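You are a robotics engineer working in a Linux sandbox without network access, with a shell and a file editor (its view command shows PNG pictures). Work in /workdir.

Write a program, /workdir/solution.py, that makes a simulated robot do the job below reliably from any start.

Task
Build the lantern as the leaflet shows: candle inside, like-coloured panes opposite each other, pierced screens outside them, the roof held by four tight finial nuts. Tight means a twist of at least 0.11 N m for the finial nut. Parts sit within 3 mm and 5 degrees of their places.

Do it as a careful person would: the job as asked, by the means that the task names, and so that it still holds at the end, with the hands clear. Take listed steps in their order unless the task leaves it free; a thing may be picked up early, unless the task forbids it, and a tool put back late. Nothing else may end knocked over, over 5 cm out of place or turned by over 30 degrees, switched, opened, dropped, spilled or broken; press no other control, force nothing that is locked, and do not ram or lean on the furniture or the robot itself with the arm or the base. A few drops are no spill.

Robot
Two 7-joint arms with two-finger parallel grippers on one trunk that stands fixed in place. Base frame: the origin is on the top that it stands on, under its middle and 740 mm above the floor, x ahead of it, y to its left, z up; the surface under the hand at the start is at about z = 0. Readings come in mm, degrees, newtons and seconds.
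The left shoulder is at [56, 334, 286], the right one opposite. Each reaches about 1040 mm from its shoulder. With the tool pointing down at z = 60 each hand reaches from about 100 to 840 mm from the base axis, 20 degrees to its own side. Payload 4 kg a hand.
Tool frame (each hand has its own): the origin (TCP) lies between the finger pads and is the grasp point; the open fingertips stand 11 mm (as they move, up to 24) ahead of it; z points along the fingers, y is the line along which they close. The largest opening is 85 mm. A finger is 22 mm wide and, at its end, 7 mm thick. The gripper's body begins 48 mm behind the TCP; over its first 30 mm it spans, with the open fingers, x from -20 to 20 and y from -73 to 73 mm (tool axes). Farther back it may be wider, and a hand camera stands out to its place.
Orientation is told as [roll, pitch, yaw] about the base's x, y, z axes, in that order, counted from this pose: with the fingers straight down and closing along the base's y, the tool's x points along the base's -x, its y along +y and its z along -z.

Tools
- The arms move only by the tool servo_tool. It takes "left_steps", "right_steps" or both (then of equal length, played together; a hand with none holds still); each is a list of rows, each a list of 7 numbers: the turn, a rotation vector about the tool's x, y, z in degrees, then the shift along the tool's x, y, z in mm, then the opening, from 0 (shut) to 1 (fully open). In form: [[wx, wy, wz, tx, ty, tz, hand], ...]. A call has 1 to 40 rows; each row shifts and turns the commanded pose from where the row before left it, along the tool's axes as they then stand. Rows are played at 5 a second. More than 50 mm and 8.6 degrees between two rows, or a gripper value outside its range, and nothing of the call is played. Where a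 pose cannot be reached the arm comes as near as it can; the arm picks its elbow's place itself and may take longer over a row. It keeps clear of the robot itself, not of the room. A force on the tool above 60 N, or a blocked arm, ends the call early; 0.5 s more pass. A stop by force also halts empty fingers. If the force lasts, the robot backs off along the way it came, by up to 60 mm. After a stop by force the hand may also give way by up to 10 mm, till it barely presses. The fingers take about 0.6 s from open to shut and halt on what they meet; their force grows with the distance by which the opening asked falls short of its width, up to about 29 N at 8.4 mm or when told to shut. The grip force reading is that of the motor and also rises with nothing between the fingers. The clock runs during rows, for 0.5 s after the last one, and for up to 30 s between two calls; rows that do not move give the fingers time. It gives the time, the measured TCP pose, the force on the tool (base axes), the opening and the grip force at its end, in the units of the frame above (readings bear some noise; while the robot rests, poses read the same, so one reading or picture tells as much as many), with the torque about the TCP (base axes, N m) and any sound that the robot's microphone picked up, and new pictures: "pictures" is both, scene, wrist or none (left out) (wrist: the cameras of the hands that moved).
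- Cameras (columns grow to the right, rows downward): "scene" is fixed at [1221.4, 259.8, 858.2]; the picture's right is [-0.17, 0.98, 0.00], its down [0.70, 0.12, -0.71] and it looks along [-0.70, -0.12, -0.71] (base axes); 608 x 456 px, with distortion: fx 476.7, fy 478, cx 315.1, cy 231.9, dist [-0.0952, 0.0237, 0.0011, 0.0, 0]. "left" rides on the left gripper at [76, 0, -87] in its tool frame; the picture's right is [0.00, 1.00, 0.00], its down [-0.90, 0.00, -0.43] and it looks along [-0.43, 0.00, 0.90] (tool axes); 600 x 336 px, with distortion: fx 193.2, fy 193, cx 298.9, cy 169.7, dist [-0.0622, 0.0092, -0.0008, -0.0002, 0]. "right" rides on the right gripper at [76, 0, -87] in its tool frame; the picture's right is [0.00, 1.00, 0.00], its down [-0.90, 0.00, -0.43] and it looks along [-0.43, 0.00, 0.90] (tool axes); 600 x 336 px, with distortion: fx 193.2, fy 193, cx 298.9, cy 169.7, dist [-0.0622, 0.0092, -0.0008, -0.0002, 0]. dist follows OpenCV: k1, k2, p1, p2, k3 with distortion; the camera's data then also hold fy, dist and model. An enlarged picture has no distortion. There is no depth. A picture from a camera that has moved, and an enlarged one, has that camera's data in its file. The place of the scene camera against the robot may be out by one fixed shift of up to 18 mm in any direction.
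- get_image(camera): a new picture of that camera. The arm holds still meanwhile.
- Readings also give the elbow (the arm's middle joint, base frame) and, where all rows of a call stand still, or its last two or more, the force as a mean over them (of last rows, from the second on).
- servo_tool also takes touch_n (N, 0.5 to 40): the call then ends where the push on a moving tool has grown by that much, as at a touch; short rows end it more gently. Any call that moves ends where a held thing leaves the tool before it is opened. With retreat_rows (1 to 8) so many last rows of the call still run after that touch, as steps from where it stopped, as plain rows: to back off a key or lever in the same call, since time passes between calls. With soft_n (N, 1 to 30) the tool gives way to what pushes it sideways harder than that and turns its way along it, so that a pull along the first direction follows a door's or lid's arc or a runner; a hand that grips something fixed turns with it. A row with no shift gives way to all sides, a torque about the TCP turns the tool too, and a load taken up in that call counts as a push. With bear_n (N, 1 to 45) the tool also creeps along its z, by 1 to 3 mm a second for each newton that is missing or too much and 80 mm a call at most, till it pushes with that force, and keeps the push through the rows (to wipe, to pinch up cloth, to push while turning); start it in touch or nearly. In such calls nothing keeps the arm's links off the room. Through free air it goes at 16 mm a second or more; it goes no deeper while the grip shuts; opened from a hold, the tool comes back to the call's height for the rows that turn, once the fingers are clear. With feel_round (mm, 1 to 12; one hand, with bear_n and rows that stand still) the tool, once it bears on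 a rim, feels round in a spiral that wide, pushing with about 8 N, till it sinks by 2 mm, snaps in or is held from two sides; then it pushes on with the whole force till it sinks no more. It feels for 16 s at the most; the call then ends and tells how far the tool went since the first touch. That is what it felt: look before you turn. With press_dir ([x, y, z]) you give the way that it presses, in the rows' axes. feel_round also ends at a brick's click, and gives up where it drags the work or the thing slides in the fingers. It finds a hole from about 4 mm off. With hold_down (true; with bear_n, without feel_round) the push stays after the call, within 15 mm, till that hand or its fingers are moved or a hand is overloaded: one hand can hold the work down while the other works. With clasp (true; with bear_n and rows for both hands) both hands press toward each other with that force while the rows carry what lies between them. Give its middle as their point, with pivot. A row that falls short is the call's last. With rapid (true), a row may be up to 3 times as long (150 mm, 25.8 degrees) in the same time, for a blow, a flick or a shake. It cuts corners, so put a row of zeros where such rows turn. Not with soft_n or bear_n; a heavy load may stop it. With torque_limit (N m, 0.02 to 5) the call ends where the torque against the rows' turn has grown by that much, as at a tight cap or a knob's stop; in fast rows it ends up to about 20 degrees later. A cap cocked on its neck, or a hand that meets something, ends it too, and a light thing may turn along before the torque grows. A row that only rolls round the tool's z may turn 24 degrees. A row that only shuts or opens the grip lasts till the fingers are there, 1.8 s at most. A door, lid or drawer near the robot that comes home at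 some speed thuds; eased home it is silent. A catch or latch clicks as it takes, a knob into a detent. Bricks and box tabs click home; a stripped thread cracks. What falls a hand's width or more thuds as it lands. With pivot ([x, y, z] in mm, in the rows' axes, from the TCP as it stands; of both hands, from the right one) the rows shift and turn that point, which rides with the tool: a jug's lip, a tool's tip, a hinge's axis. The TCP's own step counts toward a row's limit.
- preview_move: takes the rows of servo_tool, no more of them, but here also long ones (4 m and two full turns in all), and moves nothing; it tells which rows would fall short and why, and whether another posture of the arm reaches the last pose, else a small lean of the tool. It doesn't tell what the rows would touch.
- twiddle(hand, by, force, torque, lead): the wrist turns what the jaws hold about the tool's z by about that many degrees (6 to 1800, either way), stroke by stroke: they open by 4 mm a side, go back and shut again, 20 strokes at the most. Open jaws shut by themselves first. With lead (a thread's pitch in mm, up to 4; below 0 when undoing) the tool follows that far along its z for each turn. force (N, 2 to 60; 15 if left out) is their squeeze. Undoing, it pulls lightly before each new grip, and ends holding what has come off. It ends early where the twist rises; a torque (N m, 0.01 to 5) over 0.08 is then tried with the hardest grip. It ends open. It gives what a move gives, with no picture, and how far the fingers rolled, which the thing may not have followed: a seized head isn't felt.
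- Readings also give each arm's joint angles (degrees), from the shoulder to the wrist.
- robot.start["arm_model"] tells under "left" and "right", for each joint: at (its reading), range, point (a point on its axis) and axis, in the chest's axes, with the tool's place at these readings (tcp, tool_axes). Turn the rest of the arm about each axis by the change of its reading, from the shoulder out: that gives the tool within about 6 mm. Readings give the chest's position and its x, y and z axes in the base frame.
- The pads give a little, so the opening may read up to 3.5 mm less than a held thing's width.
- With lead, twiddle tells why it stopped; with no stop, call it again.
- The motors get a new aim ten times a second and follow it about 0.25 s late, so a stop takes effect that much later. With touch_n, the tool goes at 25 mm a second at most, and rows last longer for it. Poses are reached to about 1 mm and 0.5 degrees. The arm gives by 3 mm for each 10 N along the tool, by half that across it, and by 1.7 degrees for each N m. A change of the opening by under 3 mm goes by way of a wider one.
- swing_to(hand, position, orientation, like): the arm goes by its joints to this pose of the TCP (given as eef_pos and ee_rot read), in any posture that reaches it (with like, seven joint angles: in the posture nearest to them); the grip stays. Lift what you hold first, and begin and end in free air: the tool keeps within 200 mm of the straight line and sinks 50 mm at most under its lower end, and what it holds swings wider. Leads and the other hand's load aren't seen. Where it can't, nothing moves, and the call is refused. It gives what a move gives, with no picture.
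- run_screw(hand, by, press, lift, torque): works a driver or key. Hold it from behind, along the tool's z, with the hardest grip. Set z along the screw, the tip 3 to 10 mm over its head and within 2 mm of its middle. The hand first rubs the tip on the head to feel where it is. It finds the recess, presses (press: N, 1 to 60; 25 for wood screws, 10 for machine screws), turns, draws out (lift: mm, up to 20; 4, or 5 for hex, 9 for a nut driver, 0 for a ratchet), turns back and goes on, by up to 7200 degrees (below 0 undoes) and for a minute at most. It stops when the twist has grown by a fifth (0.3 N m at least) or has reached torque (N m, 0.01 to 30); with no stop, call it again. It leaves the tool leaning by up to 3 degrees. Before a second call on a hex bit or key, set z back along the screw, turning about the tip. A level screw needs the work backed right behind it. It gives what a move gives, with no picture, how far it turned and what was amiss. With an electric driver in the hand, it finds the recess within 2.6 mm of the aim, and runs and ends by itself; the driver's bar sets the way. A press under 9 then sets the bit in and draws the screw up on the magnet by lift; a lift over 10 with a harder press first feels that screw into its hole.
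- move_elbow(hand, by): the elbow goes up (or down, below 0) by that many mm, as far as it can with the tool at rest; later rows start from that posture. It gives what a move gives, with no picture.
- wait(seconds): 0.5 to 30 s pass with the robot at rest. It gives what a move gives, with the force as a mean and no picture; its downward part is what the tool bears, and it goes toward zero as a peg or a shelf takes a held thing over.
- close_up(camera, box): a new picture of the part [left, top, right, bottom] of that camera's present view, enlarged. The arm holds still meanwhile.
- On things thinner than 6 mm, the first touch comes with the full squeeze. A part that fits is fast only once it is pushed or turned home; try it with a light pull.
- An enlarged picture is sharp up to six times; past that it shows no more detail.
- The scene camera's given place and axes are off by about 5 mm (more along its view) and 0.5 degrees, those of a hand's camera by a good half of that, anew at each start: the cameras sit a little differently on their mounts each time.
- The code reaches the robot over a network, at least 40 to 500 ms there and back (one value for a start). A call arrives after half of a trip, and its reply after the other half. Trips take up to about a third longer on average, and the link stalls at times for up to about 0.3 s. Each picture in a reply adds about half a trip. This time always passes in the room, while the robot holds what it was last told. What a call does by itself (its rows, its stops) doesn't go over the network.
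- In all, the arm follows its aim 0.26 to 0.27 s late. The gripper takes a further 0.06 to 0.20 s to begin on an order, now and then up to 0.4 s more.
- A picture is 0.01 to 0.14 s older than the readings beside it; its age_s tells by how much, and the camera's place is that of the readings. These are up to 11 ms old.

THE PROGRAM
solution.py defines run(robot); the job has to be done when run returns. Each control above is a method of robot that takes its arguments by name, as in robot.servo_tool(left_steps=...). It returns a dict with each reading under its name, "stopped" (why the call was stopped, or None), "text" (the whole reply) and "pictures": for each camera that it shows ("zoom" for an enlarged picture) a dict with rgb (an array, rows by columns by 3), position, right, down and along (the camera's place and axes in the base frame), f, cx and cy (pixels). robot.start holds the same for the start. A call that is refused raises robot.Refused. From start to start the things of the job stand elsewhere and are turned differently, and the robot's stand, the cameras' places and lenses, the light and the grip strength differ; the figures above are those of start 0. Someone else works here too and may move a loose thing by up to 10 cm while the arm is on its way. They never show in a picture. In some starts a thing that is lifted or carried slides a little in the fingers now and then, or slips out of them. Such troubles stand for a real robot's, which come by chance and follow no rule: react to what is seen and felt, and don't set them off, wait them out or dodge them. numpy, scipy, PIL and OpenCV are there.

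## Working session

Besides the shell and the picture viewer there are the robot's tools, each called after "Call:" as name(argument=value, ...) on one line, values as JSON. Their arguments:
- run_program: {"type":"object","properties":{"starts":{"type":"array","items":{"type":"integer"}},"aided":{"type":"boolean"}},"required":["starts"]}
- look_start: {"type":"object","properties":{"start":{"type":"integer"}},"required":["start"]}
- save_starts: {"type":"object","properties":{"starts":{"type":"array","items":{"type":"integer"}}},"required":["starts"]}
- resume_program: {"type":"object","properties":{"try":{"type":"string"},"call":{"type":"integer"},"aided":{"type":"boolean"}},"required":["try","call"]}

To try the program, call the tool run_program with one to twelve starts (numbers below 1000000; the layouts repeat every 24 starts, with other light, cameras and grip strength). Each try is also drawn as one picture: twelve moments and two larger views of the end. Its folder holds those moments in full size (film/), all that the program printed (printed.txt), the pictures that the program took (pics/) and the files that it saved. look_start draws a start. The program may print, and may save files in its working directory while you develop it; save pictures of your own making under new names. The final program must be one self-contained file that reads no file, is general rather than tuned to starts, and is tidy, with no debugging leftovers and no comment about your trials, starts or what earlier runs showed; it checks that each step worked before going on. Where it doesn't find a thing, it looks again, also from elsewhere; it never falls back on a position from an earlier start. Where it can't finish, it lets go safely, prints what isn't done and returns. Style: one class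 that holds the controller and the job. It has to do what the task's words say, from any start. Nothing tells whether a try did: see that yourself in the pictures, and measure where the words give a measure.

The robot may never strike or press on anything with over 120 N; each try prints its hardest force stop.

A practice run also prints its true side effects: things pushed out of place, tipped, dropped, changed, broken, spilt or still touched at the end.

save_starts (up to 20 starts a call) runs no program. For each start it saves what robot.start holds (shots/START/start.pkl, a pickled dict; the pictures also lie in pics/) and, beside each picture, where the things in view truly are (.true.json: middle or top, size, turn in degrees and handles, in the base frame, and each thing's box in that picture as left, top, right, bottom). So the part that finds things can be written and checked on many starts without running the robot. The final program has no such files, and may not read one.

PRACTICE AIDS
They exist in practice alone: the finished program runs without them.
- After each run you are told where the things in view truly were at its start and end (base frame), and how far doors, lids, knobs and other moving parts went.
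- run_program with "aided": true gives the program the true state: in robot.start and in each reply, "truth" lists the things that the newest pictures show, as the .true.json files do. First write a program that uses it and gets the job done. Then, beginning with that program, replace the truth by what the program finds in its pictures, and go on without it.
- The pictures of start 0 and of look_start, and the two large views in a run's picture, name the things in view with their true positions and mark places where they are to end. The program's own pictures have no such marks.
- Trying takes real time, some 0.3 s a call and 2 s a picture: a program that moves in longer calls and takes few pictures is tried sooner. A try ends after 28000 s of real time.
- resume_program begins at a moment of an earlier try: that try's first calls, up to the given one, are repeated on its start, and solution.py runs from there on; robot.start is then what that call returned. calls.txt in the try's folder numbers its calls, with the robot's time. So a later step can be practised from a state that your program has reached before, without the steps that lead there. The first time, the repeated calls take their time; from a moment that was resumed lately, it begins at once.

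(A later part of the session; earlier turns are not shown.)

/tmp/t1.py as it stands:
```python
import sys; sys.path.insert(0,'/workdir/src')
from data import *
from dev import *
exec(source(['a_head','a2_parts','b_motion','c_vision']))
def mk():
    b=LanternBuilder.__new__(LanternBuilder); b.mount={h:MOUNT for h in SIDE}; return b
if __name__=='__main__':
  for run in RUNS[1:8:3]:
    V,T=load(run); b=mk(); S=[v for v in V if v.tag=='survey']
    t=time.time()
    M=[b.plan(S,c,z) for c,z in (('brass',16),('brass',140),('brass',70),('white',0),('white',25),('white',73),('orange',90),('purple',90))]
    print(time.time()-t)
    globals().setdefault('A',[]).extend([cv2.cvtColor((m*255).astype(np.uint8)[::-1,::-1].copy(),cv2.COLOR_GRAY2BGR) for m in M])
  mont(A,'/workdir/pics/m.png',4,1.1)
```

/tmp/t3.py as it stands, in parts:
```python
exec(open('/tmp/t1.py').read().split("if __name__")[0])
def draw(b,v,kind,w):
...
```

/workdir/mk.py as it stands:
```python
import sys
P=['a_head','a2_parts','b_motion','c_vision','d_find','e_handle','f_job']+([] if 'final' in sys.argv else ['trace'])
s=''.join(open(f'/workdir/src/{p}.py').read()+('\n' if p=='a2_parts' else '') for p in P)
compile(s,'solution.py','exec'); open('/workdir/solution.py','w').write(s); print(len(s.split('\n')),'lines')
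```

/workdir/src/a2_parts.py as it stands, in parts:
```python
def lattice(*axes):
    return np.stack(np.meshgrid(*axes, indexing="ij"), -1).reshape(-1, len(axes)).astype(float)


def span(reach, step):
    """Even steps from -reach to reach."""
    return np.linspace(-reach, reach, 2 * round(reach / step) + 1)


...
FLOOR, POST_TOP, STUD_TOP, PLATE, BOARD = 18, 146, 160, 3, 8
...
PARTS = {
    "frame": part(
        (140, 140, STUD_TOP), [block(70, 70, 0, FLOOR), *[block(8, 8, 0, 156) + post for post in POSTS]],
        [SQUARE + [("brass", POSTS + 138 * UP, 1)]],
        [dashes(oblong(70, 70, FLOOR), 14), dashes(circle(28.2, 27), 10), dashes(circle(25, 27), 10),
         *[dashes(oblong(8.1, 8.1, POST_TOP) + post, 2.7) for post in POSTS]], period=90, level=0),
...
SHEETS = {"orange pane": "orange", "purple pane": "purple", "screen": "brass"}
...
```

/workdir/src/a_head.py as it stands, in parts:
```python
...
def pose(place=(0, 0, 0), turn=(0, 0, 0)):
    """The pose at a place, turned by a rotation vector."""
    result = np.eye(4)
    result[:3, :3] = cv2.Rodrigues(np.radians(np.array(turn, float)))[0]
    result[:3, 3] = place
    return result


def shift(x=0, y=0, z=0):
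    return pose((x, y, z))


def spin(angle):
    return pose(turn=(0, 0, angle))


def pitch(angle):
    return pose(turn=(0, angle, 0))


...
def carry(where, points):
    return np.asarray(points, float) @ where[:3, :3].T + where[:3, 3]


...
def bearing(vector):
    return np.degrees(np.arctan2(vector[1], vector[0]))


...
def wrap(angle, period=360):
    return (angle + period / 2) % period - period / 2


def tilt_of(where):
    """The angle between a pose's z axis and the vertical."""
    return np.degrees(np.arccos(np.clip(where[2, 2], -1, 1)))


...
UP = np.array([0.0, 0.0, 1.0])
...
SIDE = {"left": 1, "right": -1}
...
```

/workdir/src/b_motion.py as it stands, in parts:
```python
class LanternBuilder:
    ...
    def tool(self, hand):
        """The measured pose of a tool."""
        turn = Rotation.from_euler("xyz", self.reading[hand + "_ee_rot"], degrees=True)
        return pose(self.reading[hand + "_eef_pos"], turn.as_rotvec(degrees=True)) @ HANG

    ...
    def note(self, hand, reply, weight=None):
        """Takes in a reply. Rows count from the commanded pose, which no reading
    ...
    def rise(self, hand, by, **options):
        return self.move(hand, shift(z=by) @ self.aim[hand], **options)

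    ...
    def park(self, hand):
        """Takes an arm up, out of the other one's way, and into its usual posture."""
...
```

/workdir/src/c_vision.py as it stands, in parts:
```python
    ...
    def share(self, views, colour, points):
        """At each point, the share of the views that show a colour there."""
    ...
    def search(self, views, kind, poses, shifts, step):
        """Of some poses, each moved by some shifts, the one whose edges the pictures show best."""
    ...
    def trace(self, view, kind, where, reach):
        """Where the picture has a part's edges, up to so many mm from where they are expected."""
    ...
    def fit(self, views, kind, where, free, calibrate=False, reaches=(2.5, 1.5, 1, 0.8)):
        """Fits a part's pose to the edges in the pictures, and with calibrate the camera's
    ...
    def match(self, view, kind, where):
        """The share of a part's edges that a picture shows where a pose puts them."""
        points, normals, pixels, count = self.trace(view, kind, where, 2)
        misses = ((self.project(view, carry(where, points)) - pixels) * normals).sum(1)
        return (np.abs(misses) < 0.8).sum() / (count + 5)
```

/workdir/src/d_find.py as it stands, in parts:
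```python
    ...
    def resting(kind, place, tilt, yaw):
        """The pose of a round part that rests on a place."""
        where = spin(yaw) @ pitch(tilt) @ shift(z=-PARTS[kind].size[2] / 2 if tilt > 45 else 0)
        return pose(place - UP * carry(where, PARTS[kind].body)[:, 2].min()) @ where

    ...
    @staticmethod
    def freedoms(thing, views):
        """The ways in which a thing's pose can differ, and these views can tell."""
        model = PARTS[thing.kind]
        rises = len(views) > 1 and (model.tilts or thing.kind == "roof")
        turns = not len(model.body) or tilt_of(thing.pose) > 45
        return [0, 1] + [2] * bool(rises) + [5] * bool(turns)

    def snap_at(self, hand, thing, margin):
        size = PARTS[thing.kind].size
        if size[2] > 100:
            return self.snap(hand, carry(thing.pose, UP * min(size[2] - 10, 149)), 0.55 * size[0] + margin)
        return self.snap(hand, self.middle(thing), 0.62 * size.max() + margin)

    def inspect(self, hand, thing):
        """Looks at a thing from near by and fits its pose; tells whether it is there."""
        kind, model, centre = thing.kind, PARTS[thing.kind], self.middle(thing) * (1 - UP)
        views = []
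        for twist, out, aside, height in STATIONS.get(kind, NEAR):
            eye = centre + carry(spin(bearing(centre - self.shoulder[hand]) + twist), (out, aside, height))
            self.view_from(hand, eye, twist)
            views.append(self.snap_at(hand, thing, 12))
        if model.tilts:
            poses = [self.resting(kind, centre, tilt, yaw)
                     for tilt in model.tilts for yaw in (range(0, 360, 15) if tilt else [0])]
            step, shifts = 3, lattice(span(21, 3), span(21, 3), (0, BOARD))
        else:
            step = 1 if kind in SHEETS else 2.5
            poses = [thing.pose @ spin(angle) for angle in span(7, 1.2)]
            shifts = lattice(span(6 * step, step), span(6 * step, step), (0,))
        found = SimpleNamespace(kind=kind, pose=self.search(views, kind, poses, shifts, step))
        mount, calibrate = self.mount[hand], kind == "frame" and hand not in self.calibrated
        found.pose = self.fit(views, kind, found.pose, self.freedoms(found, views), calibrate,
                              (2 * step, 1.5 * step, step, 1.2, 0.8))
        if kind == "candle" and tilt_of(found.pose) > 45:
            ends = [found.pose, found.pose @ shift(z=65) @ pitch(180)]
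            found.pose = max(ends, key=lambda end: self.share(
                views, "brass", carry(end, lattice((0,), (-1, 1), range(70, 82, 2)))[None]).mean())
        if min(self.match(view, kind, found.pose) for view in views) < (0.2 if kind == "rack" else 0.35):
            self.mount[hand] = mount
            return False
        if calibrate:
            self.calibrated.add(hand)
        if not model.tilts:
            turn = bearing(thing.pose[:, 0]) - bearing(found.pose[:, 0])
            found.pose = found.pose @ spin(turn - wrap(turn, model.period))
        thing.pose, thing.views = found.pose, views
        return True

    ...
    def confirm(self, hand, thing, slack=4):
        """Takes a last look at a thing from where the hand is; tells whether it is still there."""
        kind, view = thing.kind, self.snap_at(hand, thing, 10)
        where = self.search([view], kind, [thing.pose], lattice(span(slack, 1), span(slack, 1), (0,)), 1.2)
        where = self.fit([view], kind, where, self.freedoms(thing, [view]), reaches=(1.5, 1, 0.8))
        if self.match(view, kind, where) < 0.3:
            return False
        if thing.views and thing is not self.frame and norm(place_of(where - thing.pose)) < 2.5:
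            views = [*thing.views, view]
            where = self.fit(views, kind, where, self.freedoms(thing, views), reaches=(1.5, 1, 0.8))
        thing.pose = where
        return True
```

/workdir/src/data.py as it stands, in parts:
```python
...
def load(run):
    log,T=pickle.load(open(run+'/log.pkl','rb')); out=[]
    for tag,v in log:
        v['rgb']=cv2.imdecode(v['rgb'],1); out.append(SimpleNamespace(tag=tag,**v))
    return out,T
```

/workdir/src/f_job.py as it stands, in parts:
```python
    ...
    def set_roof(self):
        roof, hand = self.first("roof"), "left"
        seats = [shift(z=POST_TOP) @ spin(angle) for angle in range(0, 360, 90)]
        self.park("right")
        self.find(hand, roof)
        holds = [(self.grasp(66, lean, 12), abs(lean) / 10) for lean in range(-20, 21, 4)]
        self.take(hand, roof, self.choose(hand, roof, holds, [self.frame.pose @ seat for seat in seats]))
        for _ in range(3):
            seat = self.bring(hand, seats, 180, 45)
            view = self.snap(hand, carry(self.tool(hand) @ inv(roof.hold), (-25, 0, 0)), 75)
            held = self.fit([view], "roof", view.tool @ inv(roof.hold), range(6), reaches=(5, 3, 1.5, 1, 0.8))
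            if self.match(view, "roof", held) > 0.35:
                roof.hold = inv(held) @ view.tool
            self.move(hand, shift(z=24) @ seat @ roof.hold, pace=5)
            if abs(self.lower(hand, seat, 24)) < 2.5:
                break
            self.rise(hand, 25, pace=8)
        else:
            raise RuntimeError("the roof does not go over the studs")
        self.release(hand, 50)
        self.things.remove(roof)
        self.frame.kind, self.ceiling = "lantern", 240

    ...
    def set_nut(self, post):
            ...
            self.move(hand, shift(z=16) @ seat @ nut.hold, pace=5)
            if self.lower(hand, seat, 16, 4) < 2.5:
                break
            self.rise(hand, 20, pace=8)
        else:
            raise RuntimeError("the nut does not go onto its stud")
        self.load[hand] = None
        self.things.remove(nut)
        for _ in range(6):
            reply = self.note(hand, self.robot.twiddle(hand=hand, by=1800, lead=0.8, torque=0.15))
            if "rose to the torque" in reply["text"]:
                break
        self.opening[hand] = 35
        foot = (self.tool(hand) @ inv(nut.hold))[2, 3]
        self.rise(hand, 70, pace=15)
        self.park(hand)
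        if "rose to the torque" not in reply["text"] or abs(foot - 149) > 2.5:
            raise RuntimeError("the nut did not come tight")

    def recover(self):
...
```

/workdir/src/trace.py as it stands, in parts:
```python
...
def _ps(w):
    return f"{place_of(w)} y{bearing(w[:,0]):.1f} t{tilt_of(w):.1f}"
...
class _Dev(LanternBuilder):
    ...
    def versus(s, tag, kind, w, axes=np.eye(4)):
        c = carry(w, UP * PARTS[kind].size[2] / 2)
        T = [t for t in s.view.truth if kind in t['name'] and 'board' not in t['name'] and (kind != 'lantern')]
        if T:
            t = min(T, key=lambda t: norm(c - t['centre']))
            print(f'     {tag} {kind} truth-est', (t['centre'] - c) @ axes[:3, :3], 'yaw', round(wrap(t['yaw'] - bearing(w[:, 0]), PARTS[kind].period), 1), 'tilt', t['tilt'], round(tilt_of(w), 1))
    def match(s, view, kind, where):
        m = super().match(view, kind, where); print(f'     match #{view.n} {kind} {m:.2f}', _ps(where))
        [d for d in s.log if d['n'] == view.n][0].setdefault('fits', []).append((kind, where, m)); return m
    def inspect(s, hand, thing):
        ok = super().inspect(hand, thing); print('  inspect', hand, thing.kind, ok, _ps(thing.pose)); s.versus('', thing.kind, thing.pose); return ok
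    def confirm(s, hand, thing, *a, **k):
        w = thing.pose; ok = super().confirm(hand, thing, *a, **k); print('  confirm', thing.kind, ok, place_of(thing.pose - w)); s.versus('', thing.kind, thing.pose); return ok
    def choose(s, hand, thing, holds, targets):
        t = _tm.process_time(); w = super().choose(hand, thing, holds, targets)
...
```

```bash
cd /workdir && cat > /tmp/n2.py <<'EOF'
exec(open('/tmp/t3.py').read().rsplit("if __name__",1)[0])
np.random.seed(1)
for run in RUNS:
    V,T=load(run); [vars(v).update(width=85,load=None) for v in V]
    for h in SIDE:
        W=[v for v in V if v.tag=='frame' and v.hand==h]
        if not W: continue
        t=W[0].target; out=[]
        for k in range(6):
            b=mk()
            w=pose(np.array(t['centre'])*(1-UP)+np.r_[np.random.uniform(-8,8,2),0])@spin(t['yaw']+np.random.uniform(-4,4))
            w=b.search(W,'frame',[w@spin(a) for a in span(7,1.2)],lattice(span(15,2.5),span(15,2.5),(0,)),2.5)
            w=b.fit(W,'frame',w,(0,1,5),True,eval(sys.argv[1]))
            out.append(f"{norm(w[:2,3]-t['centre'][:2]):.1f}/{min(b.match(v,'frame',w) for v in W):.2f}")
        print(run[-10:],h,out)
EOF
python3 /tmp/n2.py "(5,3.75,2.5,1.2,.8)" & python3 /tmp/n2.py "(6,5,4,3,2,1.2,.8)" > /tmp/o2; wait; echo; cat /tmp/o2
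```

```text
014_start1 left ['0.4/0.60', '0.4/0.61', '0.4/0.59', '0.4/0.61', '0.4/0.61', '0.4/0.61']
014_start1 right ['0.5/0.60', '0.5/0.60', '0.5/0.59', '0.5/0.61', '0.5/0.59', '0.5/0.59']
014_start2 left ['2.3/0.14', '2.2/0.14', '2.2/0.11', '0.6/0.61', '0.6/0.60', '2.3/0.14']
014_start2 right ['0.4/0.58', '0.4/0.57', '0.4/0.58', '0.4/0.60', '0.4/0.57', '0.4/0.57']
014_start6 left ['0.2/0.58', '0.2/0.58', '0.2/0.58', '0.2/0.58', '0.2/0.59', '0.2/0.59']
014_start6 right ['0.2/0.58', '0.2/0.60', '0.2/0.58', '0.2/0.60', '0.2/0.61', '0.2/0.59']
17_start11 left ['0.3/0.62', '0.3/0.62', '0.3/0.61', '0.3/0.61', '0.3/0.61', '0.3/0.62']
17_start11 right ['0.6/0.59', '0.6/0.60', '0.6/0.58', '0.6/0.59', '0.6/0.60', '0.6/0.59']
17_start12 left ['0.2/0.60', '0.2/0.60', '0.2/0.59', '0.2/0.59', '0.2/0.60', '0.2/0.60']
17_start12 right ['0.5/0.58', '0.5/0.59', '0.5/0.59', '0.5/0.58', '0.5/0.58', '0.5/0.58']
17_start13 left ['0.4/0.62', '0.4/0.61', '0.4/0.61', '0.4/0.63', '0.4/0.62', '0.4/0.61']
17_start13 right ['0.4/0.61', '0.4/0.61', '0.4/0.60', '0.4/0.60', '0.4/0.60', '0.4/0.60']
17_start19 left ['3.2/0.15', '3.2/0.15', '2.2/0.27', '0.7/0.63', '0.7/0.63', '0.7/0.63']
17_start19 right ['0.5/0.59', '0.5/0.59', '0.5/0.60', '0.5/0.59', '0.5/0.60', '0.5/0.59']
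17_start22 left ['0.5/0.59', '0.4/0.59', '0.5/0.59', '0.5/0.59', '0.4/0.59', '0.5/0.59']
17_start22 right ['0.5/0.58', '3.4/0.19', '0.5/0.58', '1.7/0.29', '0.5/0.58', '0.5/0.59']
017_start5 left ['0.6/0.59', '0.6/0.58', '0.6/0.60', '0.6/0.58', '0.6/0.59', '0.6/0.59']

014_start1 left ['0.4/0.61', '0.4/0.60', '0.4/0.61', '0.4/0.61', '0.4/0.61', '0.4/0.61']
014_start1 right ['0.5/0.61', '0.5/0.60', '0.5/0.61', '0.5/0.60', '0.5/0.60', '0.5/0.60']
014_start2 left ['0.6/0.60', '0.6/0.61', '0.6/0.60', '0.6/0.60', '0.6/0.61', '0.6/0.61']
014_start2 right ['0.4/0.58', '0.4/0.57', '0.4/0.58', '0.4/0.56', '0.4/0.58', '0.4/0.58']
014_start6 left ['0.2/0.59', '0.2/0.58', '0.2/0.58', '0.2/0.58', '0.2/0.59', '0.2/0.58']
014_start6 right ['0.2/0.59', '0.2/0.60', '0.2/0.62', '0.2/0.60', '0.2/0.62', '0.2/0.60']
17_start11 left ['0.3/0.61', '0.3/0.62', '0.3/0.61', '0.3/0.61', '0.3/0.63', '0.3/0.62']
17_start11 right ['0.6/0.59', '0.6/0.60', '0.6/0.60', '0.6/0.58', '0.6/0.59', '0.6/0.59']
17_start12 left ['0.2/0.59', '0.2/0.60', '0.2/0.60', '0.2/0.60', '0.2/0.60', '0.2/0.60']
17_start12 right ['0.5/0.60', '0.5/0.58', '0.5/0.60', '0.5/0.58', '0.5/0.60', '0.5/0.58']
17_start13 left ['0.4/0.62', '0.4/0.62', '0.4/0.61', '0.4/0.62', '0.4/0.62', '0.4/0.63']
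17_start13 right ['0.4/0.60', '0.4/0.61', '0.4/0.61', '0.4/0.60', '0.4/0.61', '0.4/0.60']
17_start19 left ['0.7/0.63', '0.7/0.63', '0.7/0.63', '0.7/0.63', '0.7/0.64', '0.7/0.62']
17_start19 right ['0.5/0.60', '0.5/0.60', '0.5/0.59', '0.5/0.60', '0.5/0.59', '0.5/0.60']
17_start22 left ['0.4/0.58', '0.4/0.58', '0.4/0.59', '0.5/0.59', '0.4/0.58', '0.5/0.58']
17_start22 right ['0.5/0.59', '0.5/0.58', '0.5/0.58', '0.5/0.58', '0.5/0.58', '0.5/0.58']
017_start5 left ['0.6/0.60', '0.6/0.59', '0.6/0.59', '0.6/0.59', '0.6/0.58', '0.6/0.60']
```

```bash
cd /workdir && python3 - <<'EOF'
import re
def sub(f,a,b):
    s=open(f).read(); assert s.count(a)==1,(f,a,s.count(a)); open(f,'w').write(s.replace(a,b))
f='src/d_find.py'
s=open(f).read()
a=s.index("        if model.tilts:\n            poses = [self.resting"); b=s.index("        if calibrate:\n")
s=s[:a]+'''        if model.tilts:
            guesses = [[self.resting(kind, centre, tilt, quarter + yaw) for yaw in range(0, 90 if tilt else 1, 15)]
                       for tilt in model.tilts for quarter in range(0, 360 if tilt else 1, 90)]
            step, shifts = 3, lattice(span(21, 3), span(21, 3), (0, BOARD))
        else:
            guesses = [[thing.pose @ spin(angle) for angle in span(7, 1.2)]]
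            step = 1 if kind in SHEETS else 2.5
            shifts = lattice(span(6 * step, step), span(6 * step, step), (0,))
        mount, calibrate = self.mount[hand], kind == "frame" and hand not in self.calibrated
        reaches = (7, 6, 5, 4, 3, 2, 1.2, 0.8) if calibrate else (2 * step, 1.5 * step, step, 1.2, 0.8)
        fits = []
        for poses in guesses:
            where = self.search(views, kind, poses, shifts, step)
            where = self.fit(views, kind, where, self.freedoms(kind, where, views), calibrate, reaches)
            fits.append(([self.match(view, kind, where) for view in views], where))
        matches, where = max(fits, key=lambda fit: sum(fit[0]))
        if kind == "candle" and tilt_of(where) > 45:
            where = max((where, where @ shift(z=65) @ pitch(180)), key=lambda end: self.share(
                views, "brass", carry(end, lattice((0,), (-1, 1), range(70, 82, 2)))[None]).mean())
        if min(matches) < 0.2 or np.mean(matches) < (0.25 if kind == "rack" else 0.38):
            self.mount[hand] = mount
            return False
'''+s[b:]
s=s.replace('''            turn = bearing(thing.pose[:, 0]) - bearing(found.pose[:, 0])
            found.pose = found.pose @ spin(turn - wrap(turn, model.period))
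        thing.pose, thing.views = found.pose, views''','''            turn = bearing(thing.pose[:, 0]) - bearing(where[:, 0])
            where = where @ spin(turn - wrap(turn, model.period))
        thing.pose, thing.views = where, views''')
s=s.replace('''    def freedoms(thing, views):
        """The ways in which a thing's pose can differ, and these views can tell."""
        model = PARTS[thing.kind]
        rises = len(views) > 1 and (model.tilts or thing.kind == "roof")
        turns = not len(model.body) or tilt_of(thing.pose) > 45''','''    def freedoms(kind, where, views):
        """The ways in which the pose of a resting part can differ, and these views can tell."""
        model = PARTS[kind]
        rises = len(views) > 1 and (model.tilts or kind == "roof")
        turns = not len(model.body) or tilt_of(where) > 45''')
s=s.replace("self.freedoms(thing, [view])","self.freedoms(kind, where, [view])").replace("self.freedoms(thing, views)","self.freedoms(kind, where, views)")
s=s.replace("self.snap_at(hand, thing, 10)","self.snap_at(hand, thing, 14)")
s=s.replace('if self.match(view, kind, where) < 0.3:','if self.match(view, kind, where) < (0.55 if kind == "stud" else 0.3):')
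open(f,'w').write(s)
f='src/f_job.py'
sub(f,'''        for _ in range(6):
            reply = self.note(hand, self.robot.twiddle(hand=hand, by=1800, lead=0.8, torque=0.15))
            if "rose to the torque" in reply["text"]:
                break
        self.opening[hand] = 35
        foot = (self.tool(hand) @ inv(nut.hold))[2, 3]
        self.rise(hand, 70, pace=15)
        self.park(hand)
        if "rose to the torque" not in reply["text"] or abs(foot - 149) > 2.5:
            raise RuntimeError("the nut did not come tight")
''','''        rolled = 0
        for _ in range(6):
            reply = self.note(hand, self.robot.twiddle(hand=hand, by=1800, lead=0.8, torque=0.15))
            rolled += reply.get("fingers rolled", 0)
            if "rose to the torque" in reply["text"]:
                break
        self.opening[hand] = 35
        self.rise(hand, 70, pace=15)
        self.park(hand)
        print("rolled", rolled, list(reply))
''')
sub(f,'''held = self.fit([view], "roof", view.tool @ inv(roof.hold), range(6), reaches=(5, 3, 1.5, 1, 0.8))
            if self.match(view, "roof", held) > 0.35:
                roof.hold = inv(held) @ view.tool''','''held = self.fit([view], "roof", view.tool @ inv(roof.hold), (0, 1, 2, 5), reaches=(5, 3, 1.5, 1, 0.8))
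            if self.match(view, "roof", held) > 0.35:
                roof.hold = inv(held) @ view.tool''')
# trace: only keep the best fit's match lines
sub('src/trace.py',"m = super().match(view, kind, where); print(f'     match #{view.n} {kind} {m:.2f}', _ps(where))",
 "m = super().match(view, kind, where)\n        if _sys._getframe(1).f_code.co_name in ('inspect', '<listcomp>') and PARTS[kind].tilts: return m\n        print(f'     match #{view.n} {kind} {m:.2f}', _ps(where))")
sub('src/trace.py',"ok = super().inspect(hand, thing); print('  inspect', hand, thing.kind, ok, _ps(thing.pose)); s.versus('', thing.kind, thing.pose); return ok",
 "ok = super().inspect(hand, thing); print('  inspect', hand, thing.kind, ok, _ps(thing.pose)); s.versus('', thing.kind, thing.pose)\n        if ok and PARTS[thing.kind].tilts:\n            for v in thing.views: s.match(v, thing.kind, thing.pose)\n        return ok")
EOF
sed -n '/def match/,/def confirm/p' src/trace.py; python3 mk.py; python3 --version; cat tab.py | head -30
```

```text
    def match(s, view, kind, where):
        m = super().match(view, kind, where)
        if _sys._getframe(1).f_code.co_name in ('inspect', '<listcomp>') and PARTS[kind].tilts: return m
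        print(f'     match #{view.n} {kind} {m:.2f}', _ps(where))
        [d for d in s.log if d['n'] == view.n][0].setdefault('fits', []).append((kind, where, m)); return m
    def inspect(s, hand, thing):
        ok = super().inspect(hand, thing); print('  inspect', hand, thing.kind, ok, _ps(thing.pose)); s.versus('', thing.kind, thing.pose)
        if ok and PARTS[thing.kind].tilts:
            for v in thing.views: s.match(v, thing.kind, thing.pose)
        return ok
    def confirm(s, hand, thing, *a, **k):
1096 lines
Python 3.13.15
import json,pickle
for s in range(24):
    T={}
    d=json.load(open(f'shots/{s}/pics/000_scene.true.json'))
    st=pickle.load(open(f'shots/{s}/start.pkl','rb'))
    print('---',s,st['left_eef_pos'],st['right_eef_pos'],st['pictures']['scene']['position'],st['pictures']['scene']['f'],st['pictures']['left']['f'], st['chest position'])
    for t in d['things']:
        if 'screen' in t['name'] or 'pane' in t['name']:
            T.setdefault('s',[]).append((t['name'][:2],int(t['centre'][0]),int(t['centre'][1])))
            continue
        print('  ',t['name'],t['centre'],t['size'],t['yaw'],t['tilt'],t['foot_top_z'], [k for k in t if k not in('name','centre','size','yaw','tilt','foot_top_z','box')])
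    print('  ',T)
```

```bash
cd /workdir && sed -i "s/_sys._getframe(1).f_code.co_name in ('inspect', '<listcomp>')/_sys._getframe(1).f_code.co_qualname.startswith('LanternBuilder.inspect')/" src/trace.py && python3 mk.py
```

```text
1096 lines
```

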